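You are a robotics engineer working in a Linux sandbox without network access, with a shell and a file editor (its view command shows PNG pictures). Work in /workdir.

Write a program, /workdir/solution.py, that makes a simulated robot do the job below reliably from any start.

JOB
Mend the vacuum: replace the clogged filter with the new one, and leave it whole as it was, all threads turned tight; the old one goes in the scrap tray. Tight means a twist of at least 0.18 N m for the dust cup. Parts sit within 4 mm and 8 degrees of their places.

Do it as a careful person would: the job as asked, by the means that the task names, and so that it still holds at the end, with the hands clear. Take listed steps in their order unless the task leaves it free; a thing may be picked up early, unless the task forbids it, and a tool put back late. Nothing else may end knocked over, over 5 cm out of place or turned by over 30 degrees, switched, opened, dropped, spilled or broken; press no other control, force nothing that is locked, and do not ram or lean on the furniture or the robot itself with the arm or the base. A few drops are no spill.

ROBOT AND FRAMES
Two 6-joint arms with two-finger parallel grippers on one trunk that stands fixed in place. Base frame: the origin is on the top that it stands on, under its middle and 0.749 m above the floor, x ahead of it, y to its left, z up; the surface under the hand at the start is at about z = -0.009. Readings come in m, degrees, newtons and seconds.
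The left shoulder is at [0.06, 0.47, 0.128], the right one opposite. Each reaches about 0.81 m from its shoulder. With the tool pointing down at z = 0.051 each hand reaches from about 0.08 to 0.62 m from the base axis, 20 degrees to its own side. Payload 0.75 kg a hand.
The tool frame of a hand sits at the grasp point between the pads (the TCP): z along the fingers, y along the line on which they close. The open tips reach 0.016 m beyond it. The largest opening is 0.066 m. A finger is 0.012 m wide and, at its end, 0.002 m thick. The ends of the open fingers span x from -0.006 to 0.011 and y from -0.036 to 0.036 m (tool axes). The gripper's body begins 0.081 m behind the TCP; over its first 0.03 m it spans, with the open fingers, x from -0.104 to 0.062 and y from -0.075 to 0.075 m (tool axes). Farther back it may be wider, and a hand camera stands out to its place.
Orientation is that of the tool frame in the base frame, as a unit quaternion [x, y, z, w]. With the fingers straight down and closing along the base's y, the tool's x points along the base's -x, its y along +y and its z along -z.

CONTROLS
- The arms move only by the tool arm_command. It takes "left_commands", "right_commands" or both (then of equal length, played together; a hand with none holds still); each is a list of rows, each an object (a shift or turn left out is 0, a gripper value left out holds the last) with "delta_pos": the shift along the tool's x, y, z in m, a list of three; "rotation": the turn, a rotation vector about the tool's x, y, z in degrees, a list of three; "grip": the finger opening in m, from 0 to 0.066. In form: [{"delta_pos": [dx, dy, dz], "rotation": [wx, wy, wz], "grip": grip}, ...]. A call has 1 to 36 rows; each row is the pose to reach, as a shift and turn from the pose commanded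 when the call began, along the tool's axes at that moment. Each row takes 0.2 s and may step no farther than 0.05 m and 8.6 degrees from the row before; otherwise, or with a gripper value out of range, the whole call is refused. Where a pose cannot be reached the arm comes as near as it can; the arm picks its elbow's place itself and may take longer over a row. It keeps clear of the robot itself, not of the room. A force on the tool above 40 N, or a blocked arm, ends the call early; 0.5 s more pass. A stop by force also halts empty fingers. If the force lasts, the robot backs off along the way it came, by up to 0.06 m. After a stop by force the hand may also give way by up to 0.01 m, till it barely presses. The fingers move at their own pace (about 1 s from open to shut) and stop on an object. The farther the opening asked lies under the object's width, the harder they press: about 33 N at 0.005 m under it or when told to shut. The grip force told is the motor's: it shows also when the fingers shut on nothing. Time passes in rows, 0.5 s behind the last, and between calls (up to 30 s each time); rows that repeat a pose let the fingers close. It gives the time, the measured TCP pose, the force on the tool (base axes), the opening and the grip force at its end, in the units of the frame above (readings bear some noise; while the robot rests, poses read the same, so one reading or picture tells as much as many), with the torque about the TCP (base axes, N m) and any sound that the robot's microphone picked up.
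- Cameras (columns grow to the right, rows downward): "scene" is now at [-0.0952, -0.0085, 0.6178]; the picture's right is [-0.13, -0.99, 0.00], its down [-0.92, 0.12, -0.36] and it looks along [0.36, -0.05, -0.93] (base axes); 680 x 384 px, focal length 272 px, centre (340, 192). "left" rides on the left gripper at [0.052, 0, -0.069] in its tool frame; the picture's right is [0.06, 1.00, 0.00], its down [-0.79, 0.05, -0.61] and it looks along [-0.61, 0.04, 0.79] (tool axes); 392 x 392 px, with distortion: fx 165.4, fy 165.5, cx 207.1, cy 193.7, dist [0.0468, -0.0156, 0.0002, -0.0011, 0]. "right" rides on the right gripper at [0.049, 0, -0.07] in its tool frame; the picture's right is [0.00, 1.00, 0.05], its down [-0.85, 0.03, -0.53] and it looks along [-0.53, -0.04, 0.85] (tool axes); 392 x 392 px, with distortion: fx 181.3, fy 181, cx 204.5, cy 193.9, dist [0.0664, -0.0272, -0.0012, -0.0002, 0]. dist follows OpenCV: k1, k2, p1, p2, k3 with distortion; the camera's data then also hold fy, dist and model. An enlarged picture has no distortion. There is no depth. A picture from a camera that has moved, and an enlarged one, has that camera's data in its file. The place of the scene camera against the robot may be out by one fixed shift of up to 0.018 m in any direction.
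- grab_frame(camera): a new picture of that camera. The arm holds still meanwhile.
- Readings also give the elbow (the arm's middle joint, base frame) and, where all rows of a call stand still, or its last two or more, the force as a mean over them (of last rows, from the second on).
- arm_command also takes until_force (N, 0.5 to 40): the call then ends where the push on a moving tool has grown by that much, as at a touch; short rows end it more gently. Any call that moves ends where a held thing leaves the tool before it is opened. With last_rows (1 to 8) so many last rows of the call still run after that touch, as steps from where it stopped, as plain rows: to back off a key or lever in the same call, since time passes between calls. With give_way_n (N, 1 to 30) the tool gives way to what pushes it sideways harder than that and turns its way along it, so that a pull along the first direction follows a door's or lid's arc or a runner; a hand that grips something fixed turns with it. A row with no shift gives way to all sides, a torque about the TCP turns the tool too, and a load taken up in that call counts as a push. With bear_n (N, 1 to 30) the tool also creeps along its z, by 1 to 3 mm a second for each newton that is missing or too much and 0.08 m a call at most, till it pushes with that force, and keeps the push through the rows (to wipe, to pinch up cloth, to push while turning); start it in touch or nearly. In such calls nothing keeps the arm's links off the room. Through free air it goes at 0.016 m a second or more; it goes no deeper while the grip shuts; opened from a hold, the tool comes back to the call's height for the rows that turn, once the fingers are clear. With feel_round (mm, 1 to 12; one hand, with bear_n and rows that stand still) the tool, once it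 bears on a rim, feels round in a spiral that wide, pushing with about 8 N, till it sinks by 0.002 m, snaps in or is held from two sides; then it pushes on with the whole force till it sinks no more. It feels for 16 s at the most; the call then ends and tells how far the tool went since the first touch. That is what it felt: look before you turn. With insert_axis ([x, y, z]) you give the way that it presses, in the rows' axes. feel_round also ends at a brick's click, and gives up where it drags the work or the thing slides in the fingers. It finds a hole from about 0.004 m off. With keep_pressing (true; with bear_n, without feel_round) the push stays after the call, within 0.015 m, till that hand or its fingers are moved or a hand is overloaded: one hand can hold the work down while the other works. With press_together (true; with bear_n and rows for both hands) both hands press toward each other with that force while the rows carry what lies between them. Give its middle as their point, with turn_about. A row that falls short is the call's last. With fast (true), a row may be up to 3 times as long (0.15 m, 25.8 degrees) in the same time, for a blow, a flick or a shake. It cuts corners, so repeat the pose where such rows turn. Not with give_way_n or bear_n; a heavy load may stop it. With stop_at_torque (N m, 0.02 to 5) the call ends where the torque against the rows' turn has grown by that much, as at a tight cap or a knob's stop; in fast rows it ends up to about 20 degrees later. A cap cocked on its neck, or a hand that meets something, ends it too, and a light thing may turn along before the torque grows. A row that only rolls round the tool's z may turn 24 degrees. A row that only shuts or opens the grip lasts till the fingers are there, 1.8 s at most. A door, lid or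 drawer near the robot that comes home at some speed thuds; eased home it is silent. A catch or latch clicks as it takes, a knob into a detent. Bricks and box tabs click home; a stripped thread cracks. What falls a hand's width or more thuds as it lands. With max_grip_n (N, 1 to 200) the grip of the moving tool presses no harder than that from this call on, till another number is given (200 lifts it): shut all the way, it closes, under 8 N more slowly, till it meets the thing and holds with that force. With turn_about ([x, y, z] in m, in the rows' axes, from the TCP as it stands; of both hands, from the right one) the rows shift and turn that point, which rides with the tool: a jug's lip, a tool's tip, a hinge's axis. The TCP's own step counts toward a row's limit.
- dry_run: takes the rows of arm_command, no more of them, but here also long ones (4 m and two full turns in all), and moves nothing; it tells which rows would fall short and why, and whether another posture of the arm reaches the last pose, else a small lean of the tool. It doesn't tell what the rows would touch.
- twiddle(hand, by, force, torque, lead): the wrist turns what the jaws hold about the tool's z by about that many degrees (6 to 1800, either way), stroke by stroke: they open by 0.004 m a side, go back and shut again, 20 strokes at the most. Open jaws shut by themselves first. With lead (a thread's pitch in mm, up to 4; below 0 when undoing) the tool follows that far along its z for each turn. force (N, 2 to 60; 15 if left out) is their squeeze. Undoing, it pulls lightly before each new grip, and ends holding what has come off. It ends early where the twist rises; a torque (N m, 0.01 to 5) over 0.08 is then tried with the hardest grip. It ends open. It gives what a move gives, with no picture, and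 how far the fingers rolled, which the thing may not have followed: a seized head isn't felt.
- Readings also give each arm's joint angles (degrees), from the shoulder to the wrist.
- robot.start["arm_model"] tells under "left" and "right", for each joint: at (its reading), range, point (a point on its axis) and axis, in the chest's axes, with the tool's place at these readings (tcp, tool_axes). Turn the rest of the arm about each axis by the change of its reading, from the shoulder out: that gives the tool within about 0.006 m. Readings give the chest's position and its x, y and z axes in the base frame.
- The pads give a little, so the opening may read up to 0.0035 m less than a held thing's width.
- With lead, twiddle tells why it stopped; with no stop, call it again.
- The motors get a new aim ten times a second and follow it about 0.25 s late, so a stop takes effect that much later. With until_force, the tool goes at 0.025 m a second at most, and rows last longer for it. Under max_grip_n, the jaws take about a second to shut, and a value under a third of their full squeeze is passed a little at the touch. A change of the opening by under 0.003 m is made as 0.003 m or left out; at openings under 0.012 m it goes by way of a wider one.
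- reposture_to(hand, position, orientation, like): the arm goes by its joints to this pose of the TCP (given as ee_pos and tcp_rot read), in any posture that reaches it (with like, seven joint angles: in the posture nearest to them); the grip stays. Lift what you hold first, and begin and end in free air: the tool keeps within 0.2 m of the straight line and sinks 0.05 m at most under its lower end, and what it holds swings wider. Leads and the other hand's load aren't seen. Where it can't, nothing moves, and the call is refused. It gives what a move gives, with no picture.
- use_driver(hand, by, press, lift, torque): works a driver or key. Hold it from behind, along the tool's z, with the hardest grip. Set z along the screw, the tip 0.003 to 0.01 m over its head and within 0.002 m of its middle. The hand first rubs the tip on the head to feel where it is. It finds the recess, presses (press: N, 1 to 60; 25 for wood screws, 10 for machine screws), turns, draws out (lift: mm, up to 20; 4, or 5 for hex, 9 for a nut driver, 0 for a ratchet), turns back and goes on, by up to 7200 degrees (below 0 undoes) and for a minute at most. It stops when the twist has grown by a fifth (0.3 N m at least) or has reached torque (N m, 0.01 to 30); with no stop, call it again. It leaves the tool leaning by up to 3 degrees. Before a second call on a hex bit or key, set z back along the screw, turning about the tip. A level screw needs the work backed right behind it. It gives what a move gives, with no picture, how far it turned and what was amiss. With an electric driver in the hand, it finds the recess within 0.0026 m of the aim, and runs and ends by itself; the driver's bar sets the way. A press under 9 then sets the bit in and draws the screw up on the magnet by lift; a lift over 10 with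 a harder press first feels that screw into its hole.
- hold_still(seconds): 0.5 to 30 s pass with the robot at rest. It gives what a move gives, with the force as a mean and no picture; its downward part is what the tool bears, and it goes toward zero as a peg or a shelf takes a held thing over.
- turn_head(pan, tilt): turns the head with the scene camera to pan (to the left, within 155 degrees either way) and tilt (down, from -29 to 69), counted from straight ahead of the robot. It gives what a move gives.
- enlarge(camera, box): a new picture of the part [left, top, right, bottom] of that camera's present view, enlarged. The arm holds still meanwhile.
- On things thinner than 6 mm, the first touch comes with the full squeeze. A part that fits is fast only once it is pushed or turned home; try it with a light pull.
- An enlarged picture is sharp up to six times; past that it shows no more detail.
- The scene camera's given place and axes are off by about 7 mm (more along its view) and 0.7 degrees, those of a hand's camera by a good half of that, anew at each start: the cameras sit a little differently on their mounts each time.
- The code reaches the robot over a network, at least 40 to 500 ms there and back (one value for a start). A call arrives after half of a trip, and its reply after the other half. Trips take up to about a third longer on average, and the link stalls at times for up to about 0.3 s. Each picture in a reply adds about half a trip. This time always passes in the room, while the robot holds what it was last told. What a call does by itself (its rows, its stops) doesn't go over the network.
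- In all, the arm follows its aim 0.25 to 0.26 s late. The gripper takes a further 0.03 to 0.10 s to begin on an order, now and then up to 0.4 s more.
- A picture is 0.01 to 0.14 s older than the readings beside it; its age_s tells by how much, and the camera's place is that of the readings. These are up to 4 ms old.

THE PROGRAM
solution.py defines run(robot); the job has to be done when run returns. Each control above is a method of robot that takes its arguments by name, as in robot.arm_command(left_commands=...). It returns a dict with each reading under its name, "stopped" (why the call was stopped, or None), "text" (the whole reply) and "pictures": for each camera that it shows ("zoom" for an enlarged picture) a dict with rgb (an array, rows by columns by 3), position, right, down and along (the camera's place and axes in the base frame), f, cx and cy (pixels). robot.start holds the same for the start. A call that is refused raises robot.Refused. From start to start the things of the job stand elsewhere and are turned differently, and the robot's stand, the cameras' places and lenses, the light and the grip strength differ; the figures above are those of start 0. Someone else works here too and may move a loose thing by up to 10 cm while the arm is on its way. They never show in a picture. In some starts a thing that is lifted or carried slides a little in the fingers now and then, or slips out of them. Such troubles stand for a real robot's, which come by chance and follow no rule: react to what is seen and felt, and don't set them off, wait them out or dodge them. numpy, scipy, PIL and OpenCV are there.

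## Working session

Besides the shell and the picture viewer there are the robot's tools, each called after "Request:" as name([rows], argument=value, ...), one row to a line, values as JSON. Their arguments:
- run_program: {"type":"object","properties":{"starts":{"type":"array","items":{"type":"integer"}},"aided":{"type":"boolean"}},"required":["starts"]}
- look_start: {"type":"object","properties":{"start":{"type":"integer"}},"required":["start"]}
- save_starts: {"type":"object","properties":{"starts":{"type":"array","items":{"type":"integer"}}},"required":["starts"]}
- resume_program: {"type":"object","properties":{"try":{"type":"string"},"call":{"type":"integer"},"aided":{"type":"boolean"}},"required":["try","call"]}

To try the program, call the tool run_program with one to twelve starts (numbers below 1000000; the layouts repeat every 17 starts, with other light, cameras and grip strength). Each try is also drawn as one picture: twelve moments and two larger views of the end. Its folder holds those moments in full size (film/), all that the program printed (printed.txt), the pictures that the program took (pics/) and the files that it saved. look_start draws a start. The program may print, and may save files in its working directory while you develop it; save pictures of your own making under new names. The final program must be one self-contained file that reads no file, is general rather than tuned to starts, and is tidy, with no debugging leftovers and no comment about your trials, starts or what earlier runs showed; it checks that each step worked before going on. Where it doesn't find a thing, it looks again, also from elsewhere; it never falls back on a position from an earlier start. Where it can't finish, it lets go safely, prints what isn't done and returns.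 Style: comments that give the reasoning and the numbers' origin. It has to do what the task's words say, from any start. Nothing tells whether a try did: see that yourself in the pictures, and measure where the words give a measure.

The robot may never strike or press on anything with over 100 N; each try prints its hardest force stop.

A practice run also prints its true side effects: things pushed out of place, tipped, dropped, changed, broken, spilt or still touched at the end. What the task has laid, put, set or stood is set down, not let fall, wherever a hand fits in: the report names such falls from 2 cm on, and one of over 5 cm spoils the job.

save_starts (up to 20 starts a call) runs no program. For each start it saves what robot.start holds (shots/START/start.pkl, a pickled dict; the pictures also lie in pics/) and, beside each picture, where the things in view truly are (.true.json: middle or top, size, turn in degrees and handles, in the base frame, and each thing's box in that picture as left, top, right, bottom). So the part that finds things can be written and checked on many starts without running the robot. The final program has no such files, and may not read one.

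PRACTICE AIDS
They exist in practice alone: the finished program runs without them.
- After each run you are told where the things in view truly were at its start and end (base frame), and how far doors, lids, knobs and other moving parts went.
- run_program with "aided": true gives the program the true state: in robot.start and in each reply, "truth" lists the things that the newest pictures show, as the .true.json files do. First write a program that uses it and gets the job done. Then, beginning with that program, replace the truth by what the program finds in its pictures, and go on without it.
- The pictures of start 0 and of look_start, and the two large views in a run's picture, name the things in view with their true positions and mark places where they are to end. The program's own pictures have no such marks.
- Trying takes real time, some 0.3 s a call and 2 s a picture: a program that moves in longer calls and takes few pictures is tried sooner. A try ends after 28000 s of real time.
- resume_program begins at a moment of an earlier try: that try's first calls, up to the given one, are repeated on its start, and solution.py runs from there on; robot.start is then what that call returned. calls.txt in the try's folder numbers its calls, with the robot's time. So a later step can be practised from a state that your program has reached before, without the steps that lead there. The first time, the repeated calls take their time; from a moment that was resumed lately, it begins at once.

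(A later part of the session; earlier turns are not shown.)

```bash
cd /workdir; sed -n 400,900p solution.py
```

```text
        marks = [(r, z, angle, 0) for r, z in self.shape.rings
                 for angle in np.linspace(-np.pi, np.pi, int(2 * np.pi * r), endpoint=False)]
        marks += [(r, z, 0, edge) for r, low, high in self.shape.walls for edge in (-1, 1) for z in range(low, high)]
        marks = np.array(marks)
        points, tangents = self.curve(pose, view.eye, marks)
        spans = length(view.pixel(points + 1e-4 * tangents) - view.pixel(points)) * view.shows(view.pixel(points))
        picked = np.diff(np.floor(1.5 * count * np.cumsum(spans) / (spans.sum() + 1e-9)), prepend=0) > 0
        marks, points = marks[picked], points[picked]
        seen = ~self.hides(pose, view.eye, points)
        for screen, screen_pose in screens:
            seen &= ~screen.hides(screen_pose, view.eye, points, swell=0.7)
        return marks[seen]

    def search(self, view, pose, reach, depth, screens=()):
        """The shift of a pose that matches best: by reach across the line of sight, by depth along it."""
        marks = self.outline(view, pose, screens, count=120)
        if len(marks) < 10:
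            return Fit(pose, -1.0)
        points, tangents = self.curve(pose, view.eye, marks)
        sight = points.mean(0) - view.eye
        step = max(2.5 * (sight @ view.axes[2]) / view.focal, reach / 25)
        across = unit(np.cross(sight, view.axes[1]))
        shifts = lattice(spread(reach, step), spread(reach, step), spread(depth, 0.03 * length(sight)))
        shifts = shifts @ [across, np.cross(unit(sight), across), unit(sight)]
        if reach > 0.015:  # so wide a search may meet other round things
            colour = self.colour_match(view, pose.foot + shifts, pose.axis)
            shifts = shifts[colour >= colour.max() - 0.5]
        match = edge_match(view, points, tangents, shifts)
        return Fit(Pose(pose.foot + shifts[match.argmax()], pose.axis), match.max())

    def refine(self, view, pose, tilt, slack, screens=(), windows=(10, 7, 5, 4, 3, 3, 2)):
        """Pull the outline onto edges within ever narrower windows (pixels). The pose may be off by tilt and slack."""
        across = unit(np.cross(pose.axis, view.eye - pose.foot))
        sideways = np.array([across, np.cross(pose.axis, across)])

        def moved(change):
            axis = unit(pose.axis + change[3:] @ sideways)
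            return Pose(pose.foot + change[:3] + (pose.axis - axis) * self.height / 2, axis)

        change = np.zeros(5)
        stiffness = np.array([slack] * 3 + [np.radians(tilt)] * 2) ** -2
        for window in windows:
            marks = self.outline(view, moved(change), screens)
            if len(marks) < 20:
                return Fit(pose, 0.0)
            pixels, normals = view.trace(*self.curve(moved(change), view.eye, marks))
            nudged = [view.pixel(self.curve(moved(change + 1e-5 * e), view.eye, marks)[0]) for e in np.eye(5)]
            slopes = ((nudged - pixels) * normals).sum(-1).T / 1e-5
            step, support = robust_step(slopes, *view.nearest_edges(pixels, normals, window), window,
                                        stiffness, -change)
            change = change + step
        return Fit(moved(change), support / self.shape.contrast)

    def best_fit(self, view, seeds, reach, tilt, depth, screens):
        """The best fit near any of the seed poses, or None if the part is not there."""
        guesses = sorted((self.search(view, seed, reach, depth, screens) for seed in seeds),
                         key=lambda guess: -guess.support)
        fit = max((self.refine(view, guess.pose, tilt, max(reach, depth), screens) for guess in guesses[:4]),
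                  key=lambda fit: fit.support)
        return fit if fit.support > 0.45 else None

    def locate(self, view, pose, reach, tilt, depth=None, screens=()):
        """The part's fit near a pose that may be off by reach, tilt and depth, or None if it is not there."""
        across = unit(np.cross(pose.axis, view.eye - pose.foot))
        step = 0.007 / self.height  # radians; what is left between such steps, refine takes up
        leans = lattice(*[spread(max(np.radians(tilt) - step / 2, 0), step)] * 2)
        seeds = [Pose(self.grasp_point(pose) - axis * self.grasp_mm * self.mm, axis)
                 for axis in unit(pose.axis + leans @ [across, np.cross(pose.axis, across)])]
        return self.best_fit(view, seeds, reach, tilt, reach if depth is None else depth, screens)

    def colour_match(self, view, feet, axis):
        """For each of these places, the share of right colour, of the colour that does worst."""
        shares = [np.ones(len(feet))]
        for colour in {entry[0] for entry in self.shape.paint}:
            marks = np.array([(r, z, angle, 0) for name, r, z in self.shape.paint if name == colour
                              for angle in np.linspace(-0.9, 0.9, 5)])
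            points, _ = self.curve(Pose(feet[:, None], axis), view.eye, marks)
            shares.append(view.pick(view.colours[colour], points).mean(1))
        return np.min(shares, 0)


# ---------------------------------------------------------------- the arms

WIDE_OPEN = 0.066
FINGERTIP = 0.016  # beyond the TCP
HEADROOM = FINGERTIP + 0.018  # from a part's top to the TCP that hovers over it; the arm may sag by 0.01
TABLE = -0.006  # first guess at the table's level; the hands measure it

# Friction makes each joint stand still until its command leads it by this much:
# first row when it is to turn down, second row when up. At the shoulder the lead
# grows with the weight's lever. Measured by moving the joints to and fro.
LEAD = np.array([[-0.14, 0, -0.85, -0.2, -0.25, -0.15], [0.14, 0, 0.05, 0.2, 0.2, 0.15]])
LEAD_PER_METRE = np.array([[0, -5.1, 0, 0, 0, 0], [0, -0.3, 0, 0, 0, 0]])

# Three straight edges of a finger, in the tool frame with y counted from the pad:
# its tip, its inner far edge and its outer near edge. Fitted to hand camera pictures.
FINGER_EDGES = 1e-3 * np.array([[(8.5, -0.1, 16.6), (-1.5, -0.1, 16.6)],
                                [(-1.5, -0.1, 16.6), (-14.9, 3.64, -20.4)],
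                                [(8.5, 1.69, 16.6), (12.4, 10.69, -3.4)]])

# Balls (x, y, z, radius) that cover a finger, and the rail, camera, bracket and wrist of a hand, by its given sizes.
FINGER_BALLS = np.array([(0.003, 0.002, 0.008, 0.008), (0.001, 0.006, -0.012, 0.014), (-0.002, 0.012, -0.045, 0.023)])
HAND_BALLS = np.array([(0, y, -0.097, 0.028) for y in (-0.055, -0.02, 0.02, 0.055)]
                      + [(0.048, 0, -0.078, 0.025), (-0.083, 0, -0.115, 0.028), (-0.045, 0, -0.13, 0.03),
                         (0, 0, -0.14, 0.04), (0, 0, -0.2, 0.045)])


class Link:
    """The robot's controls, and the latest readings that they gave."""

    def __init__(self, robot):
        self.robot = robot
        self.note(robot.start)

    def note(self, reply):
        self.readings = reply
        self.poses = {side: (np.array(reply[side + "_ee_pos"], float),
                             Rotation.from_quat(reply[side + "_tcp_rot"]).as_matrix()) for side in SHOULDER}

    def call(self, control, **arguments):
        try:
            reply = getattr(self.robot, control)(**arguments)
        except self.robot.Refused as refusal:
            raise Trouble(f"{control} was refused: {refusal}") from refusal
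        if "left_ee_pos" in reply:
            self.note(reply)
        return reply


def eased(rows):
    """Fractions of a move that starts and ends gently and is nowhere faster than 1 / rows."""
    t = np.linspace(0, 1, int(1.5 * rows) + 4)[1:]
    return t * t * (3 - 2 * t)


def over(part, pose):
    """Where the TCP hovers over a part."""
    return np.r_[part.grasp_point(pose)[:2], part.top(pose) + HEADROOM]


class Arm:
    """One arm with its camera. Its poses are corrected for the tilt that its readings miss."""

    def __init__(self, link, side):
        self.link, self.side = link, side
        self.aim = self.joints()  # the joint angles that are commanded now
        self.tilt = np.eye(3)  # from the read tool frame to the true one, in axes that turn with the waist
        self.doubt = 6.0  # degrees by which that tilt may be off
        self.table = TABLE
        self.load = None  # the part in the fingers
        self.hold = None  # its pose in the tool frame
        picture = link.robot.start["pictures"][side]
        (eye, axes), (tcp, frame) = camera_of(picture), link.poses[side]
        self.mount = View(picture, (eye - tcp) @ frame, axes @ frame)  # the camera as given, in the tool frame
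        self.eye, self.axes = self.mount.eye, self.mount.axes  # and as calibrated

    def reading(self, name):
        return self.link.readings[f"{self.side}_{name}"]

    def bearing(self, point):
        return heading(point - SHOULDER[self.side])

    def tilt_at(self, tcp):
        return about(UP, self.bearing(tcp)) @ self.tilt @ about(UP, -self.bearing(tcp))

    def pose(self):
        tcp, frame = self.link.poses[self.side]
        return tcp, self.tilt_at(tcp) @ frame

    def joints(self):
        return joint_angles(self.side, *self.link.poses[self.side])

    def joints_for(self, tcp, frame):
        return joint_angles(self.side, tcp, np.swapaxes(self.tilt_at(tcp), -1, -2) @ frame)

    def balls(self, q, opening):
        """Centres and radii of balls that cover hand and forearm, for each row of joint angles."""
        tcp, frame, wrist, elbow = linkage(self.side, q)
        finger = FINGER_BALLS + [0, opening / 2, 0, 0]
        balls = np.vstack([finger, finger * [1, -1, 1, 1], HAND_BALLS])
        forearm = wrist[:, None] + np.linspace(0.15, 1, 7)[:, None] * (elbow - wrist)[:, None]
        centres = tcp[:, None] + balls[:, :3] @ np.swapaxes(frame, 1, 2)
        return np.concatenate([centres, forearm], 1), np.r_[balls[:, 3], np.full(7, 0.035)]

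    def bulk(self):
        """Balls (x, y, z, radius) that cover the whole arm as it stands."""
        q = self.joints()
        centres, radii = self.balls(q[None], self.reading("width"))
        upper_arm = np.linspace(SHOULDER[self.side], linkage(self.side, q)[3], 8)
        return np.vstack([np.c_[centres[0], radii], np.c_[upper_arm, np.full(8, 0.04)]])

    # Moving

    def line(self, start, end, pace=0.025, turn=7.5):
        """Joint angles along a straight move, by at most pace and turn a row (the robot allows 0.05 and 8.6)."""
        twist = rotation_vector(start[1].T @ end[1])
        t = eased(max(length(end[0] - start[0]) / pace, length(twist) / turn))
        return self.joints_for(start[0] + t[:, None] * (end[0] - start[0]),
                               start[1] @ about(unit(twist), t * length(twist)))

    def send(self, aims, **options):
        """Command these joint angles one after another. Gives why the arm stopped early, or None."""
        for first in range(0, len(aims), 36):
            tcp, frame = linkage(self.side, self.aim)[:2]
            batch = np.array(aims[first:first + 36])
            rows = [{"delta_pos": ((p - tcp) @ frame).round(7).tolist(),
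                     "rotation": rotation_vector(frame.T @ f).round(5).tolist()}
                    for p, f in zip(*linkage(self.side, batch)[:2])]
            reply = self.link.call("arm_command", **{self.side + "_commands": rows}, **options)
            self.aim = batch[-1]
            stopped = reply["stopped"] or ("out of reach" if "out of reach" in reply["text"] else None)
            if stopped:
                self.relax()
            if self.load and not self.holds(self.load):
                raise Trouble(f"the {self.load.name} slipped out of the fingers")
            if stopped:
                return stopped
        return None

    def leads(self, q):
        """The leads in this posture. The weight that the shoulder bears acts near the wrist."""
        tcp, _, wrist, _ = linkage(self.side, q)
        return LEAD + LEAD_PER_METRE * length((0.75 * wrist + 0.25 * tcp - SHOULDER[self.side])[:2])

    def leading(self, path):
        """Commands that lead a path by just what each joint needs to follow it."""
        lead, aims = self.aim - self.joints(), []
        for before, q in zip([self.joints(), *path], path):
            down, up = self.leads(q)
            lead = lead + (np.where(q > before, up, down) - lead) * np.minimum(abs(q - before) / 0.06, 1)
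            aims.append(q + lead)
        return aims + aims[-1:]

    def follow(self, path):
        stopped = self.send(self.leading(path))
        if stopped:
            raise Trouble(f"the {self.side} arm was stopped: {stopped}")

    def go(self, tcp, frame, pace=0.02):
        self.follow(self.line(self.pose(), (tcp, frame), pace))

    def shift(self, way, pace=0.02):
        tcp, frame = self.pose()
        self.go(tcp + way, frame, pace)

    def rise(self, level):
        """Go straight up to a level, or as near to it as the arm reaches."""
        tcp, frame = self.pose()
        tcps = tcp + UP * np.arange(0, level - tcp[2], 0.01)[:, None]
        q = joint_angles(self.side, tcps, frame)
        tcps = tcps[(q[:, 2] > 45) & (q[:, 4] < 122)]  # short of a stretched elbow and of the wrist's stop
        if len(tcps) > 1:
            self.go(tcps[-1], frame, pace=0.01)

    def settle(self, tcp, frame, within=0.001):
        """Go to a pose in free air, then swing the wrist, which sticks least, to take out the miss."""
        for _ in range(2):
            if length(tcp - self.pose()[0]) > 0.0025 or length(rotation_vector(frame.T @ self.pose()[1])) > 1:
                self.go(tcp, frame, pace=0.012)
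        for _ in range(6):
            along = self.pose()[1][:, 2]
            needed = np.degrees(np.cross(along, tcp - self.pose()[0]) / HAND)
            if length(needed) < np.degrees(within / HAND):
                return
            _, aimed, wrist, _ = linkage(self.side, self.aim)
            aimed = about(unit(needed), min(length(needed) + 0.05, 0.8)) @ aimed
            self.send([joint_angles(self.side, wrist + HAND * aimed[:, 2], aimed)] * 2)

    def reposture(self, tcp, frame):
        """Go by the joints, which can pass the wrist's straight position."""
        aim = self.joints_for(tcp, frame)
        aim += self.leads(aim).mean(0)
        tcp, frame = linkage(self.side, aim)[:2]
        reply = self.link.call("reposture_to", hand=self.side, position=tcp.tolist(),
                               orientation=Rotation.from_matrix(frame).as_quat().tolist(),
                               like=np.insert(aim * JOINT_SIGNS[self.side], 2, 0).tolist())
        self.aim = aim
        if reply["stopped"]:
            self.aim = self.joints()
            raise Trouble(f"the {self.side} arm was stopped: {reply['stopped']}")

    def relax(self):
        """Command the present pose, so that no joint pulls and the command is known exactly."""
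        try:
            self.reposture(*self.pose())
        except Trouble:  # it is refused while the hands are very near each other
            self.aim = self.joints()

    def press_down(self):
        """Sink in small steps until the load is borne: the arm stays behind its command, or feels a push.

        The arm gives about 1 mm for 3 N, so it ends up pressing with some 5 to 10 N. A weak grip may
        slide down a smooth load instead; that shows in the force, of which the joints' friction makes up to 8 N.
        """
        step = 0.0025
        tcp, frame = self.pose()
        self.go(tcp - UP * step, frame)
        lead = self.aim - self.joints_for(tcp - UP * step, frame)
        for depth in np.arange(2 * step, 0.04, step):
            before = self.pose()[0][2]
            stopped = self.send([self.joints_for(tcp - UP * depth, frame) + lead])
            now = self.pose()[0][2]
            behind = before - now < 0.5 * step and now > tcp[2] - depth + 0.0015
            if stopped or behind or self.reading("wrist_force")[2] > 14:
                return
        raise Trouble(f"the {self.load.name} met nothing to stand on")

    def feel_in(self):
        """Press lightly and spiral outward until the load drops into its seat."""
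        self.send([self.aim] * 3, bear_n=8, feel_round=5)
        self.relax()

    def twist(self, degrees, sink=0.0, **options):
        """Roll the wrist clockwise, keeping up any push or pull. True if the turn was cut short.

        A stop acts 0.25 s late, so the rows are short: at 5.5 degrees each, the hand overshoots by 7.
        """
        tcp, frame = linkage(self.side, self.aim)[:2]
        t = np.linspace(0, 1, int(abs(degrees) / 5.5) + 3)[1:]
        return bool(self.send(joint_angles(self.side, tcp - UP * sink * t[:, None], frame @ about(UP, t * degrees)),
                              **options))

    def grip(self, opening):
        self.link.call("arm_command", **{self.side + "_commands": [{"grip": float(opening)}]})

    # Carrying

    def holds(self, part):
        """Whether the opening fits the part. The pads give, so it may read 3.5 mm less."""
        return 1.6 * part.radius < self.reading("width") < 2 * part.radius + 0.004

    def carry(self, part, pose):
        """Note that the fingers hold a part that has this pose now."""
        tcp, frame = self.pose()
        self.load, self.hold = part, Pose((pose.foot - tcp) @ frame, pose.axis @ frame)

    def load_pose(self):
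        tcp, frame = self.pose()
        return Pose(tcp + frame @ self.hold.foot, frame @ self.hold.axis)

    def pose_to_put(self, goal, frame):
        """The hand's pose, turned as little as can be from frame, that puts the load at goal."""
        frame = swing(frame @ self.hold.axis, goal.axis) @ frame
        return goal.foot - frame @ self.hold.foot, frame

    def pose_over(self, place, frame, gap):
        """The hand's pose over a place that leaves the load upright, with a gap under it."""
        tcp, frame = self.pose_to_put(Pose(UP * (self.table + gap), UP), frame)
        return np.r_[place[:2], tcp[2]], frame

    # Looking

    def look(self, points, radius):
        """An enlarged view round some points. A picture lags the readings, so the arm must be at rest."""
        for _ in range(4):
            tcp, frame = self.pose()
            box = self.mount.box((points - tcp) @ frame + self.mount.eye - self.eye, radius)
            picture = self.link.call("enlarge", camera=self.side, box=box)["pictures"]["zoom"]
            eye, axes = camera_of(picture)
            frame = axes.T @ self.mount.axes
            self.link.poses[self.side] = eye - frame @ self.mount.eye, frame
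            if length(self.pose()[0] - tcp) < 0.0004:
                break
        tcp, frame = self.pose()
        return View(picture, tcp + frame @ self.eye, self.axes @ frame.T)

    def hides(self, pose, eye, points, swell):
        """Which points lie behind the fingers, taken as pyramids with the slopes of FINGER_EDGES."""
        eye, points = (eye - pose[0]) @ pose[1], (points - pose[0]) @ pose[1]
        back = np.geomspace(0.001, 0.065, 30)
        along = (FINGERTIP + 0.002 - back - eye[2]) / np.maximum(points[:, 2:] - eye[2], 1e-3)
        x, y, _ = np.moveaxis(eye + along[..., None] * (points - eye)[:, None], 2, 0)
        y, swell = abs(y) - self.reading("width") / 2, swell * 1e-3
        inside = (x > -0.0015 - 0.36 * back - swell) & (x < 0.0085 + 0.2 * back + swell)
        inside &= (y > -swell) & (y < 0.002 + 0.45 * back + swell)
        return (inside & (along < 0.9)).any(1)

    def calibrate(self):
        """Find where the camera truly sits from the fingers, seen at two openings."""
        sights = []
        for opening in (0.03, WIDE_OPEN):
            self.grip(opening)
            view = self.look([self.pose()[0]], 0.055)
            view.eye, view.axes = self.mount.eye, self.mount.axes
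            finger = FINGER_EDGES + LEFT * self.reading("width") / 2
            sights.append((view, *straight_edges(np.vstack([finger, finger * [1, -1, 1]]), 0.0015)))
        eye, axes, support = true_camera(sights, reach=0.012, skew=0.3)
        if support > 0.7:
            self.eye, self.axes = eye, axes
        return support > 0.7

    def plumb(self, view, part, pose):
        """Take a part that stands on the table as a plumb line: right the hand's frame, the view and the pose."""
        tcp, turn = self.pose()[0], swing(pose.axis, UP)
        if length(np.cross(view.eye - pose.foot, pose.axis)) < part.radius + 0.012:
            # Seen end on, the part shows where its top is but not how it leans.
            return Pose(part.ends(pose)[1] - UP * part.height, UP)
        self.tilt = about(UP, -self.bearing(tcp)) @ turn @ about(UP, self.bearing(tcp)) @ self.tilt
        self.doubt = 1.0
        view.eye, view.axes = tcp + turn @ (view.eye - tcp), view.axes @ turn.T
        return Pose(tcp + turn @ (pose.foot - tcp), UP)

    def fingers(self):
        """The fingers as a screen that hides things from the hand's camera."""
        return [(self, self.pose())]

    def sight(self, part, reach):
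        """Find a part on the table within reach of where it is thought to be."""
        pose, best = part.pose, Fit(None, 0.55)
        for margin, tilt in ((reach, self.doubt), (reach + 0.02, 6)):
            view = self.look(part.ends(pose), part.radius + margin + 0.004)
            fit = part.locate(view, pose, margin, tilt, min(margin, 0.015), self.fingers())
            # A like thing of another size fits too, but at a distance that does not put it on the table.
            if fit and fit.support > best.support and abs(fit.pose.foot[2] - pose.foot[2]) < 0.022:
                best, best_view = fit, view
            if best.support > 0.65:
                break
        part.pose = best.pose
        if not part.pose:
            raise Trouble(f"the {part.name} is not where it was")
        part.pose = self.plumb(best_view, part, part.pose)
        self.table = part.pose.foot[2]

    def sight_load(self, *also):
        """See how the load sits in the fingers: it may have slid down or swung about the pads."""
        part, pose, (tcp, frame) = self.load, self.load_pose(), self.pose()
        view = self.look([pose.foot - UP * 0.02, tcp, *also], part.radius + 0.012)
        fit = part.refine(view, pose, 0.5, 0.001, self.fingers(), windows=(6, 4, 3, 3, 2))
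        # Small changes are tried first, because a part's rings may also match like rings farther down.
        for enough, farthest, swings in ((0.7, 0.011, spread(7, 3.5)), (0.6, 0.036, spread(10, 3.5)),
                                         (0.55, 0.026, spread(70, 7))):
            if fit.support < enough:
                seeds = [Pose(tcp + turn @ (pose.foot - UP * slide - tcp), turn @ pose.axis)
                         for slide in np.arange(0, farthest, 0.005) for turn in about(frame[:, 1], swings)]
                moved = part.best_fit(view, seeds, reach=0.008, tilt=4, depth=0.003, screens=self.fingers())
                fit = moved if moved and moved.support > fit.support + 0.1 else fit
        # A load that cannot be made out is taken to hang by the fingertips, which is the safer mistake.
        hanging = Pose(tcp - pose.axis * (part.grasp_mm * part.mm + 0.02), pose.axis)
        self.carry(part, fit.pose if fit.support > 0.45 else hanging)
        return view


# ---------------------------------------------------------------- the bench

# The robot's own feet, measured in scene pictures: the outline of the left arm's
# base plate, and the top of the camera mast, which leans back from the origin.
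PLATE_CORNERS = np.array([(0.17, 0.578, 0), (0.17, 0.359, 0), (-0.155, 0.359, 0), (-0.155, 0.578, 0),
                          (-0.05, 0.578, 0)])
MAST_TOP = np.array([-0.16, 0, 0.6])
MAST_BALLS = np.array([(*t * MAST_TOP, 0.025) for t in np.linspace(0, 1, 21)])
TRAY_RIM, TRAY_FLOOR = 0.027, 0.004  # the scrap tray's nominal heights over the table

# An upright block: its middle, its turn, half its size, a margin rounded onto that, and its top.
Block = namedtuple("Block", "middle yaw half margin top")
# The foot of the mast, and for each arm its plate, flange, motor housing and the two steps of its column.
ROBOT_BLOCKS = [Block(np.zeros(3), 0, (0, 0), 0.055, 0.025)] + [
    Block(np.array([x, y, 0]), 0, half, margin, top) for y in (-0.47, 0.47) for x, half, margin, top in (
        (0.008, (0.163, 0.11), 0, 0.002), (0.06, (0, 0), 0.1, 0.012), (-0.04, (0.1, 0.06), 0, 0.075),
        (0.06, (0, 0), 0.075, 0.085), (0.06, (0, 0), 0.065, 0.18))]


def distance_to_block(points, block):
    outside = np.maximum(abs(((points - block.middle) @ about(UP, block.yaw))[..., :2]) - block.half, 0)
    beside, above = length(outside) - block.margin, points[..., 2] - block.top
    return np.hypot(np.maximum(beside, 0), np.maximum(above, 0)) + np.minimum(np.maximum(beside, above), 0)


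def balls_of(part, pose):
    """Balls (x, y, z, radius) that roughly cover a part."""
    z = np.linspace(8, part.shape.height - 8, int(part.shape.height / 14))
    return np.c_[pose.foot + part.mm * z[:, None] * pose.axis, part.mm * part.shape.radius_at(z)]


def skin_of(part, pose):
    """Points on a part's surface."""
    spokes = about(pose.axis, np.arange(0, 360, 45)) @ unit(np.cross(pose.axis, LEFT))
    z = np.linspace(0, part.shape.height, 4)[:, None, None]
    return (pose.foot + part.mm * (z * pose.axis + part.shape.radius_at(z) * spokes)).reshape(-1, 3)


class Bench:
    """What the head camera shows of the table, and what the arms have to keep clear of."""

    def __init__(self, link):
        self.link = link
        self.view = None
        self.outline = None  # corners of the table top
        self.fixtures = []  # the leaflet and the wall
        self.tray = None
        self.parts = []  # those with a pose stand on the table

    def overview(self):
        picture = self.link.call("grab_frame", camera="scene")["pictures"]["scene"]
        self.view = View(picture, *((self.view.eye, self.view.axes) if self.view else camera_of(picture)))
        return self.view

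    def enlarged(self, box):
        picture = self.link.call("enlarge", camera="scene", box=box)["pictures"]["zoom"]
        return View(picture, self.view.eye, self.view.axes)

    def look(self, points, radius):
```

```bash
cd /workdir; sed -n 900,1400p solution.py
```

```text
    def look(self, points, radius):
        return self.enlarged(self.view.box(np.array(points), radius))

    def survey(self):
        """Calibrate the head camera by the base plates, then map the table and what is fixed on it."""
        self.view = None
        view = self.overview()
        edges = np.stack([PLATE_CORNERS[:-1], PLATE_CORNERS[1:]], 1)
        eye, axes, support = true_camera([(view, *straight_edges(np.vstack([edges, edges * [1, -1, 1]]), 0.008))],
                                         reach=0.035, skew=0.7)
        if support > 0.5:
            view.eye, view.axes = eye, axes
        bare = self.table_mask()
        pieces = [piece for piece in blobs(bare, 500) if length(view.on_level(piece, TABLE)).min() < 0.6]
        if not pieces:
            raise Trouble("the table top cannot be made out")
        self.outline = cv2.convexHull(view.on_level(np.vstack(pieces), TABLE)[:, :2].astype(np.float32))[:, 0]
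        self.fixtures = self.leaflet_and_wall(bare) or self.fixtures

    def table_mask(self):
        """Pixels with the tint of the top that the mast stands on; the grey base plates give the white balance."""
        view = self.view
        logs = np.log(cv2.GaussianBlur(view.rgb, (0, 0), 1.0) + 4)
        tint = (logs[..., 0] - logs[..., 1]) + 1j * (logs[..., 2] - logs[..., 1])

        def typical(points):
            tints = view.pick(tint, points)
            return np.median(tints.real) + 1j * np.median(tints.imag)

        grey = typical(lattice(spread(0.13, 0.01), (-0.42, -0.38, 0.38, 0.42), [0]))
        table = typical(lattice(spread(0.1, 0.01) + 0.03, spread(0.22, 0.01), [TABLE]))
        likeness = (tint - grey) / (table - grey)
        mask = (likeness.real > 0.55) & (abs(likeness.imag) < 0.45 * likeness.real)
        return cv2.morphologyEx(mask.astype(np.uint8), cv2.MORPH_OPEN, np.ones((5, 5)))

    def leaflet_and_wall(self, bare):
        """Blocks for the leaflet and for the wall that it stands in front of.

        The leaflet is a white board 0.4 m wide that rises 0.26 m at about 63 degrees,
        on a stand 0.19 m deep. It is where such a board would look white, with table round it.
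        """
        view = self.view
        tone = view.rgb.min(2)
        white = np.where(bare, -1, tone > 1.1 * np.median(tone[bare > 0])).astype(np.float32)
        for centre in np.linspace(0, 0.7, 60)[:, None] * MAST_TOP:
            size = 0.04 * view.focal / ((centre - view.eye) @ view.axes[2])
            cv2.circle(white, view.pixel(centre).astype(int).tolist(), int(size), 0, -1)
        board = np.vstack([lattice([0.008, 0.03, 0.12], np.linspace(-0.185, 0.185, 10)),
                           lattice([0.015, 0.045, 0.06, 0.08], [-0.19, 0.19])])
        board = np.c_[0.51 * board[:, 0], board[:, ::-1]]
        around = np.vstack([lattice([-0.01], np.linspace(-0.2, 0.2, 12), [0]), board[-8:] * [1, 1.16, 1]])
        places = lattice(np.arange(-0.4, 0.8, 0.008), spread(0.8, 0.008), [TABLE])
        border = cv2.dilate(1 - bare, np.ones((5, 5)))
        places = places[(self.inside(places) > 0.03) & (view.pick(border, places) > 0)]
        best, yaw, middle = 0.7, None, None
        for turn in range(0, 360, 3):
            # The table ends at the wall, about 0.25 m behind the board's lower edge.
            back = about(UP, turn)[:, 0]
            tried = places[(self.outline @ back[:2]).max() - places @ back < 0.4][:, None]
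            scores = (view.pick(white, tried + board @ about(UP, -turn)).mean(1)
                      - view.pick(white, tried + around @ about(UP, -turn)).mean(1))
            if scores.max(initial=0) > best:
                best, yaw, middle = scores.max(), turn, tried[scores.argmax(), 0]
        if yaw is None:
            return []
        back = about(UP, yaw)[:, 0]
        steps = [Block(middle + back * (0.1 + 0.48 * (top - 0.03)), yaw, (0.1, 0.215), 0, TABLE + top)
                 for top in np.arange(0.03, 0.28, 0.03)]
        return steps + [Block(middle + back * 1.2, yaw, (0.5, 2), 0.5, 2)]

    def see_tray(self):
        """Look for a red patch of the scrap tray's size, about 125 by 95 mm, or else for pieces of one."""
        view = self.overview()
        red = cv2.morphologyEx(view.colours["red"].astype(np.uint8), cv2.MORPH_OPEN, np.ones((3, 3)))
        for gap, least in ((1, 80), (31, 55)):
            for patch in blobs(cv2.morphologyEx(red, cv2.MORPH_CLOSE, np.ones((gap, gap))), 100)[:5]:
                rim = view.on_level(patch, TABLE + TRAY_RIM)
                (x, y), size, yaw = cv2.minAreaRect(rim[:, :2].astype(np.float32) * 1000)
                middle = np.array([x / 1000, y / 1000, TABLE])
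                if least < min(size) < 135 and least + 30 < max(size) < 165 and self.inside(middle) > 0:
                    self.tray = Block(middle, yaw, np.array(size) / 2000, 0, TABLE + TRAY_RIM)
                    return True
        return False

    def tray_has_moved(self):
        """Whether red shows where it did not in the last overview. That holds even if an arm hides most of the tray."""
        points = self.tray.middle + lattice(spread(0.18, 0.005), spread(0.18, 0.005), [0])
        before, now = (view.pick(view.colours["red"], points) for view in (self.view, self.overview()))
        return (now & ~before).sum() > 0.15 * before.sum()

    def inside(self, points):
        """How far points lie inside the table's edge."""
        inward = unit(np.roll(self.outline, -1, 0) - self.outline)[:, ::-1] * [-1, 1]
        return (points[..., :2] @ inward.T - (self.outline * inward).sum(1)).min(-1)

    def distance(self, points, skip=(), balls=()):
        """From points to the nearest obstacle, leaving out the things in skip and adding balls."""
        blocks = ROBOT_BLOCKS + self.fixtures + ([self.tray] if self.tray and "tray" not in skip else [])
        balls = np.vstack([MAST_BALLS, *balls, *(balls_of(p, p.pose) for p in self.parts if p.pose and p not in skip)])
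        squares = (points ** 2).sum(-1)[..., None] - 2 * points @ balls[:, :3].T + (balls[:, :3] ** 2).sum(1)
        to_balls = (np.sqrt(abs(squares)) - balls[:, 3]).min(-1)
        return np.min([to_balls] + [distance_to_block(points, block) for block in blocks], 0)

    def places(self, step, margin, skip=()):
        """A grid of places on the table, at least margin from its edge and from what is fixed."""
        grid = lattice(np.arange(-0.3, 0.8, step), spread(0.8, step), [TABLE])
        grid = grid[self.inside(grid) > margin]
        return grid[self.distance(grid, [*self.parts, *skip]) > margin]

    def hints(self, part, view, near, arms):
        """Places where something of the part's size stands out from the table, the likeliest first."""
        feet = self.places(0.004, 0.006, ["tray"])
        middles = feet + UP * min(part.height / 2, 0.05)
        circle = about(UP, np.arange(0, 360, 30))[..., 0] * part.radius
        inner, outer = (view.pick(view.oddness, middles[:, None] + size * circle).mean(1) for size in (0.5, 2.2))
        merits = inner - outer + part.colour_match(view, feet, UP)
        feet, middles, merits = (values[merits > 0.15] for values in (feet, middles, merits))
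        merits /= 1 + (length(feet - near) / 0.4) ** 2
        # Known things and the arms stand out too, so what lies in line with them comes last.
        sight = middles[:, None] + (view.eye - middles)[:, None] * np.linspace(-0.04, 0.7, 36)[:, None]
        merits[self.distance(sight, [part, "tray"], arms).min(1, initial=1) < 0.008] *= 0.3
        for _ in range(24):  # the tray's rim alone can give eight hints, and a filter is only ten pixels wide
            if merits.any():
                foot = feet[merits.argmax()]
                merits[length(feet - foot) < 0.035] = 0
                yield foot

    def find(self, part, view, look, tilt, near, arms):
        """Check the hints of a part in a view by a close look at each. Gives that close view and the pose, or None."""
        for foot in self.hints(part, view, near, arms):
            close = look(part.ends(Pose(foot, UP)), part.radius + 0.025)
            fit = part.locate(close, Pose(foot, UP), 0.025, tilt, depth=0.08 * length(foot - close.eye))
            if fit and fit.support > 0.6 and part.colour_match(close, fit.pose.foot[None], fit.pose.axis)[0] > 0.3:
                place = close.on_level(close.pixel(fit.pose.foot), TABLE)
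                if self.distance(place + UP * 0.01, [part, "tray"]) > 0:  # else it is another part, known already
                    return close, fit.pose
        return None


# ---------------------------------------------------------------- planning

# Joint ranges that keep clear of the stops, of a stretched elbow (which shakes)
# and of a straight wrist (where the forearm would spin).
JOINTS_FROM_ABOVE = np.array([[-165, -98, 48, -80, 12, -165], [165, 66, 166, 80, 122, 165]])
JOINTS_FROM_THE_SIDE = np.array([[-165, -98, 48, -80, -98, -165], [165, 66, 166, 80, -12, 165]])

# Ways to take a standing part: (turn from the arm's own bearing, lean).
UPRIGHT_GRASPS = np.array([(turn, 0) for turn in range(-150, 151, 30)])
ALL_GRASPS = np.vstack([UPRIGHT_GRASPS, lattice([0, -30, 30, -155, 155], [15, 30, 45]),
                        lattice([0, -30, 30, -90, 90], [-15, -30]), lattice([-90, 90], [15, 30])])

CARRY_GAP = 0.03  # kept under a carried part, which may slide down in the fingers
# Merits are clearances between balls that stand some 15 mm proud of what they cover.
ROOMY = 0.035  # more than this is worth nothing more
FAIR = 0.008  # enough not to look for anything better
CRAMPED = -0.015  # the least that may be tried
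HOPELESS = -1.0

# The holder points 15 degrees below level. Flatter, its camera would meet the table;
# steeper, the bracket on its back would meet the worker's fingers.
HOLDER_LEAN = 75
HOLDER_STANDOFF = 0.09  # drawn back so far, its fingertips are 45 mm clear of the body
# The worker can roll this far to each side before its open fingers near that bracket.
HALF_STROKE = 40


def bent(path, lack):
    """Bend a path of joint angles here and there, keeping each bend that lessens its lack of room."""
    dice, least = np.random.default_rng(0), lack(path)
    t = np.linspace(0, 1, len(path))[:, None]
    for _ in range(400):
        if least > 0.003:
            bump = np.sin(np.pi * t) * np.exp(-((t - dice.uniform(0, 1)) / dice.uniform(0.15, 0.4)) ** 2)
            tried = path + bump * dice.normal(0, [3, 4, 6, 4, 8, 25]) * dice.uniform(0.2, 1)
            least, path = min((least, path), (lack(tried), tried), key=lambda way: way[0])
    # Rows are added between, so that the bends do not make any row too long.
    count = int(abs(np.diff(path, axis=0)).sum(1).max() / 8) + 1
    return least, np.vstack([*np.linspace(path[:-1], path[1:], count, endpoint=False, axis=1), path[-1]])


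class Planner:
    """Chooses places, grasps and ways that both arms can reach with room to spare."""

    def __init__(self, bench, arms):
        self.bench, self.arms = bench, arms
        self.reserved = []  # balls that mark where the holder is going to be
        self.retrying = False
        self.dice = np.random.default_rng(0)

    def other(self, arm):
        return self.arms[arm is self.arms[0]]

    def other_balls(self, arm):
        """The other arm, swollen by what the two arms' readings may differ."""
        return [self.other(arm).bulk() + [0, 0, 0, 0.01]]

    def room(self, arm, q, skip, balls, opening=WIDE_OPEN):
        """The least clearance of the arm for each row of joint angles."""
        centres, radii = arm.balls(q, opening)
        upper_arm = unit(linkage(arm.side, q)[3] - SHOULDER[arm.side])[:, None]
        offsets = centres[:, :-7] - SHOULDER[arm.side]
        along = np.clip((offsets * upper_arm).sum(2, keepdims=True), 0, UPPER_ARM)
        to_itself = length(offsets - along * upper_arm) - radii[:-7] - 0.025
        return np.minimum((self.bench.distance(centres, skip, balls) - radii).min(1), to_itself.min(1))

    def merit(self, arm, tcps, frames, skip, balls, limits=JOINTS_FROM_ABOVE):
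        """Clearance up to ROOMY, less a toll for a stretched elbow; HOPELESS out of reach."""
        q = joint_angles(arm.side, tcps, frames)
        reached = ((q > limits[0]) & (q < limits[1])).all(-1)
        merit = np.full(reached.shape, HOPELESS)
        if reached.any():
            q = q[reached]
            room = np.hstack([self.room(arm, rows, skip, balls) for rows in np.array_split(q, 1 + len(q) // 500)])
            merit[reached] = np.minimum(room, ROOMY) - 0.0007 * np.maximum(73 - q[:, 2], 0)
        return merit

    def grasps(self, arm, part, feet, grasps, balls=None, skip=()):
        """Merit and tool frame of each grasp (columns) for the part standing at each of the feet (rows)."""
        balls = self.other_balls(arm) if balls is None else balls
        turn, lean = grasps.T
        frames = tool_frame(arm.bearing(feet)[:, None] + turn, lean)
        merits = [self.merit(arm, feet[:, None] + UP * z, frames, [part, *skip], balls)
                  for z in (part.grasp_mm * part.mm, part.height + HEADROOM)]
        # Small tolls favour a plain grasp where there is room for it.
        return np.min(merits, 0) - 0.0003 * abs(lean) - 0.00004 * abs(turn), frames

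    def grasp(self, arm, part, foot, grasps=ALL_GRASPS, balls=None, skip=()):
        """The best grasp at one place: its merit and its tool frame."""
        merits, frames = self.grasps(arm, part, foot[None], grasps, balls, skip)
        return merits.max(), frames[0, self.choose(merits)]

    def choose(self, merits):
        """The index of the best merit, or after a mishap of one nearly as good, lest it just happen again."""
        return np.argmax(merits + self.dice.uniform(0, 0.012, merits.shape) * self.retrying)

    def releases(self, arm):
        """The grasps that stand the arm's load upright."""
        lean = np.degrees(np.arctan2(-arm.hold.axis[0], -arm.hold.axis[2]))
        return UPRIGHT_GRASPS + [0, lean]

    def spot(self, arm, near, taker=None, taker_grasps=UPRIGHT_GRASPS, taker_balls=()):
        """A free place for the arm's load near a point, if possible where another hand can take it."""
        part = arm.load
        feet = self.bench.places(0.02, 0.04)
        feet = feet[(self.bench.inside(feet) > 0.06) & (feet[:, 0] > 0.01)]  # the mast bars the way behind it
        feet = feet[length((feet - SHOULDER[arm.side])[:, :2]) > 0.2]  # nearer, the hand may meet its own base
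        merits, frames = self.grasps(arm, part, feet, self.releases(arm), self.other_balls(arm) + self.reserved)
        # Fingers and camera need about 0.09 m round each of the other parts when they come for those.
        others = [length((feet - p.grasp_point(p.pose))[:, :2]) - p.radius for p in self.bench.parts if p.pose]
        apart = np.min(others, 0, initial=1)
        score = merits.max(1) + 0.5 * np.minimum(apart - part.radius - 0.07, 0) - 0.02 * length(feet - near)
        # The taker's reach outweighs any clearance, and counts twice if it can take the part the way it wants to.
        for grasps, balls in ((taker_grasps, taker_balls), (ALL_GRASPS, ())) if taker else ():
            taken = self.grasps(taker, part, feet, grasps, balls)[0].max(1)
            score += (taken > FAIR + 0.004) * (merits.max(1) > FAIR) * (0.04 + 0.25 * taken)
        for best in np.argsort(-score)[:60:4]:
            foot, frame = feet[best], frames[best, merits[best].argmax()]
            if merits[best].max() > 0 and self.way(arm, arm.pose_over(foot, frame, CARRY_GAP)) is not None:
                return foot, frame
        raise Trouble(f"there is no free place for the {part.name}")

    def rest(self, arm, bearing):
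        """The hand high up and drawn in, where it hides least of the table from the head camera."""
        return SHOULDER[arm.side] + about(UP, bearing) @ [0.24, 0, 0.2], tool_frame(bearing)

    def resting_pose(self, arm):
        """The rest that has room and is turned least toward the other arm."""
        inward = np.arange(0, 111, 10) * -np.sign(SHOULDER[arm.side][1])
        merits = self.merit(arm, *self.rest(arm, inward), (), ())
        return self.rest(arm, inward[np.argmax(merits - 0.0001 * abs(inward))])

    def holder_poses(self, holder, feet, height):
        """The holder's frame and its TCP when holding, standing off, and standing off high."""
        frame = tool_frame(holder.bearing(feet), HOLDER_LEAN)
        hold = feet + UP * height
        off = hold - HOLDER_STANDOFF * about(UP, holder.bearing(feet))[..., 0]
        return frame, (hold, off, off + UP * 0.1)

    def worker_frame(self, holder, feet, roll=0):
        """Fingers down, with the camera on the side away from the holder."""
        return tool_frame(holder.bearing(feet) + 180 + roll)

    def work_place(self, vacuum, height, movable):
        """Who works, who holds, where the vacuum is to stand, and the tool frame for moving it there.

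        It stays where it is (no frame) if both hands have room there.
        """
        home, skip, plans = vacuum.pose.foot, [vacuum], []
        for worker in self.arms:
            holder = self.other(worker)
            feet = self.bench.places(0.015, 0.05)
            feet = np.vstack([home, feet[(self.bench.inside(feet) > 0.1) & movable]])
            reach = length((feet - SHOULDER[worker.side])[:, :2])
            feet, reach = (values[(reach > 0.26) & (reach < 0.47)] for values in (feet, reach))
            frame, stations = self.holder_poses(holder, feet, height)
            merits = [self.merit(holder, tcp, frame, skip, (), JOINTS_FROM_THE_SIDE)
                      for tcp in (*stations, (stations[0] + stations[1]) / 2)]
            ends = (joint_angles(holder.side, stations[2], frame),
                    joint_angles(holder.side, *self.rest(holder, holder.bearing(feet))))
            merits += [self.room(holder, q, skip, ()) for q in np.linspace(*ends, 5)]
            merits += [self.merit(worker, feet + UP * z, self.worker_frame(holder, feet, roll), skip, ())
                       for roll in np.linspace(-HALF_STROKE, HALF_STROKE, 5) for z in (0.11, vacuum.height + HEADROOM)]
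            merits.append(self.bench.distance(feet + UP * 0.02, skip) - vacuum.radius)
            # Moving costs as much as 12 mm of clearance. The worker is steadiest at a reach of 0.38 m.
            way = length(feet - home)
            scores = np.min(merits, 0) - 0.012 * (way > 0) - 0.015 * way - 0.03 * abs(reach - 0.38)
            # A part out of the worker's reach has to be handed over, for which there may be no room.
            toll = ROOMY * any(self.grasp(worker, part, part.pose.foot, balls=(), skip=skip)[0] < CRAMPED
                               for part in self.bench.parts if part.pose and part is not vacuum)
            for best in np.argsort(-scores)[:12]:
                merit, carry = self.carrying_frame(worker, vacuum, home, feet[best]) if way[best] else (ROOMY, None)
                score = scores[best] + min(merit - 0.01, 0)
                if score > CRAMPED - 0.01:
                    plans.append((score - toll, worker, holder, feet[best], carry))
        if not plans:
            raise Trouble("there is no place where both hands reach the vacuum")
        return max(plans, key=lambda plan: plan[0])[1:]

    def carrying_frame(self, arm, part, start, end):
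        """The best tool frame that serves at both ends of a move, so that the part is not turned."""
        feet = np.linspace(start, end, 3)
        turn, lean = lattice(np.arange(-165, 166, 15), [0, 15, 30]).T
        frames = tool_frame(arm.bearing(feet[1]) + turn, lean)
        merits = [self.merit(arm, feet[:, None] + UP * z, frames, [part], ())
                  for z in (part.grasp_mm * part.mm, part.height + HEADROOM)]
        merits = np.min(merits, (0, 1)) - 0.0005 * lean - 0.00004 * abs(turn)
        return merits.max(), frames[merits.argmax()]

    def way(self, arm, goal):
        """Joint angles for going up, round the shoulder and down to a pose, as low as is clear, or None."""
        start, balls = arm.pose(), self.other_balls(arm)
        ends = np.array([arm.joints(), arm.joints_for(*goal)])
        low = np.minimum(JOINTS_FROM_ABOVE[0] - [0, 0, 15, 0, 0, 0], ends.min(0)) - 3
        high = np.maximum(JOINTS_FROM_ABOVE[1], ends.max(0)) + 3

        def room(q):
            clear = self.room(arm, q, (), balls, arm.reading("width"))
            if arm.load:
                tcp, frame = linkage(arm.side, q)[:2]
                points = tcp[:, None] + skin_of(arm.load, arm.hold) @ np.swapaxes(frame, 1, 2)
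                clear = np.minimum(clear, self.bench.distance(points, (), balls).min(1) - 0.008)
            return clear

        def arc(a, b, inward, hump):
            qa, qb = arm.joints_for(*a), arm.joints_for(*b)
            polar = [[length((p - SHOULDER[arm.side])[:2]), arm.bearing(p), p[2] - SHOULDER[arm.side][2]]
                     for p in (a[0], b[0])]

            def at(t):
                reach, bearing, rise = (polar[0] + t[:, None] * np.subtract(*polar[::-1])).T
                offsets = np.c_[reach, 0 * t, rise] + np.sin(np.pi * t)[:, None] * [-inward, 0, hump]
                return (SHOULDER[arm.side] + (about(UP, bearing) @ offsets[..., None])[..., 0],
                        about(UP, bearing) @ arm.tilt @ about(UP, -bearing)
                        @ linkage(arm.side, qa + t[:, None] * (qb - qa))[1])

            tcps, frames = at(np.linspace(0, 1, 21))
            turns = length(rotation_vector(np.swapaxes(frames[:-1], 1, 2) @ frames[1:]))
            return arm.joints_for(*at(eased(20 * max(length(np.diff(tcps, axis=0)).max() / 0.03, turns.max() / 7.5))))

        def raised(tcp, frame, level):
            """The pose lifted to a level, or as far toward it as the joints allow."""
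            tcps = tcp + UP * np.linspace(0, max(level - tcp[2], 0), 20)[:, None]
            q = arm.joints_for(tcps, frame)
            return tcps[np.cumprod(((q > low + 2) & (q < high - 2)).all(1)).sum() - 1], frame

        def lack(path):
            """By how much a path falls short of 25 mm of room. Near its ends it need not be roomier than they are."""
            tcps = linkage(arm.side, path)[0]
            if ((path < low) | (path > high)).any() or tcps[:, 2].min() < min(start[0][2], goal[0][2]) - 0.002:
                return 1.0
            needed = np.minimum(at_start + 0.15 * length(tcps - start[0]), at_goal + 0.15 * length(tcps - goal[0]))
            return (np.minimum(needed, 0.025) - room(path)).max()

        at_start, at_goal = room(ends) - 0.002
        ways = []
        for level, inward in lattice(np.arange(0, 0.37, 0.02), [0, 0.07, 0.14]):
            a, b = raised(*start, level), raised(*goal, level)
            path = np.vstack([arm.line(start, a)] * int(a[0][2] > start[0][2])
                             + [arc(a, b, inward, max(level - (a[0][2] + b[0][2]) / 2, 0))]
                             + [arm.line(b, goal)] * int(b[0][2] > goal[0][2]))
            ways.append((lack(path), path))
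            if ways[-1][0] <= 0:
                return path
        least, path = min(ways, key=lambda way: way[0] + 2e-5 * len(way[1]))
        if least > 0.006:
            least, path = bent(path, lack)
        return path if least < 0.014 else None  # a lack no greater than the balls stand proud


# ---------------------------------------------------------------- the job

# Heights over the body's foot at nominal size, from the same fits as the shapes.
NECK_MM = 92  # the top of the body
TIGHT_MM, LOOSE_MM = 80, 84  # the cup's foot when screwed home, and when resting on the thread's start
RISE_PER_DEGREE = 0.004 / 550  # it takes up to 550 degrees from the one to the other
# The job asks for 0.18 N m. The wrist's friction and the noise add up to 0.1 N m to the reading.
TIGHT_READING = 0.33
# The twist rises evenly over the thread's last 30 degrees, and reads this much where the cup meets its stop.
HOME_READING = 0.42


def shape_with(stack):
    """The shape of the body with these parts on it, of which only the outermost shows."""
    return BODY.under(stack[-1].shape, stack[-1].seat_mm, loose=stack[-1].shape is not CUP) if stack else BODY


class Job:
    """The repair. Each step starts from empty hands and the present state of things, so it can be tried again."""

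    def __init__(self, robot):
        self.link = Link(robot)
        self.arms = [Arm(self.link, side) for side in SHOULDER]
        self.bench = Bench(self.link)
        self.plan = Planner(self.bench, self.arms)
        # Each part is gripped high on its straight wall, so that it hangs steady and the tips clear the body.
        self.vacuum = Part("vacuum", VACUUM, grasp_mm=120)
        self.body = Part("body", BODY, grasp_mm=66)
        self.cup = Part("dust cup", CUP, grasp_mm=48, seat_mm=TIGHT_MM)
        self.cage = Part("cage", CAGE, grasp_mm=28, seat_mm=NECK_MM)
        self.old = Part("clogged filter", FILTER, grasp_mm=31, seat_mm=83)
        self.new = Part("new filter", FILTER, grasp_mm=31, seat_mm=83)
        self.bench.parts = [self.vacuum, self.cup, self.cage, self.old, self.new]
        self.stack = [self.old, self.cage, self.cup]  # what sits on the body, the innermost first
        self.worker, self.holder = self.arms
        self.holder_level = None  # the height of the holder's TCP while it is down at the body
        self.place = None  # where the vacuum is worked on
        self.home = None  # where it stood before it was carried there
        self.work_tilt = None  # the worker's tilt over that place
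        self.cup_level = None  # how high the cup sat at first
        self.last_seen = np.array([0.2, 0, TABLE])  # round where a lost part is looked for first

    def restack(self, stack):
        self.stack, self.vacuum.shape = stack, shape_with(stack)

    # Finding things

    def look_round(self):
        """Calibrate the cameras, map the bench, and find the tray, the vacuum and the new filter."""
        self.link.call("turn_head", pan=0, tilt=69)
        self.bench.survey()
        for arm in self.arms:
            arm.relax()
            self.rest(arm)
            if not (arm.calibrate() or any(arm.calibrate() for _ in self.lookouts([arm]))):
                raise Trouble(f"the {arm.side} camera does not show the fingers")
        self.clear_view()
        self.bench.survey()
        self.find_tray()
        # The fit gives the vacuum's distance as if it had its nominal size; standing on the table gives the true one.
        view, pose = self.search(self.vacuum)[1:]
        scale = (TABLE - view.eye[2]) / (pose.foot[2] - view.eye[2])
        for part in (self.body, *self.bench.parts):
            part.scale *= scale
        self.find(self.vacuum)
        self.find(self.new)

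    def clear_view(self):
        self.let_go()
        for arm in self.arms:
            self.rest(arm)

    def lookouts(self, arms):
        """Take these hands in turn to a few places high over the table (others on a retry). Gives the hand at each."""
        for turn in np.array([0, -50, 50]) + self.plan.dice.uniform(-40, 40) * self.plan.retrying:
            for arm in sorted(arms, key=lambda arm: length(self.last_seen - SHOULDER[arm.side])):
                tcp, frame = self.plan.rest(arm, arm.bearing(self.last_seen) + turn)
                if self.plan.merit(arm, tcp[None], frame, (), ())[0] > 0.01:
                    self.travel(arm, tcp, frame)
                    yield arm
                    self.rest(arm)

    def find_tray(self):
        if not (self.bench.see_tray() or any(self.bench.see_tray() for _ in self.lookouts(self.arms))):
            raise Trouble("the scrap tray is not to be seen")

    def search(self, part):
        """Look for a part with the head, then with the hands. Gives the hand that saw it, the view and the pose."""
        self.clear_view()
        arms = [arm.bulk() for arm in self.arms]
        found = self.bench.find(part, self.bench.overview(), self.bench.look, 1, self.last_seen, arms)
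        if found:
            return None, *found
        for arm in self.lookouts(self.arms):
            found = self.bench.find(part, arm.look([arm.pose()[0]], 1), arm.look, 6, self.last_seen, ())
            if found:
                return arm, *found
        raise Trouble(f"the {part.name} is not to be seen")

    def find(self, part):
        """Make sure that a part's place on the table is known."""
        if not part.pose:
            arm, view, pose = self.search(part)
            part.pose = arm.plumb(view, part, pose) if arm else Pose(view.on_level(view.pixel(pose.foot), TABLE), UP)
        self.last_seen = part.pose.foot

    # Taking and putting down

    def travel(self, arm, tcp, frame):
        path = self.plan.way(arm, (tcp, frame))
        if path is None:
            raise Trouble(f"the {arm.side} arm has no clear way")
```

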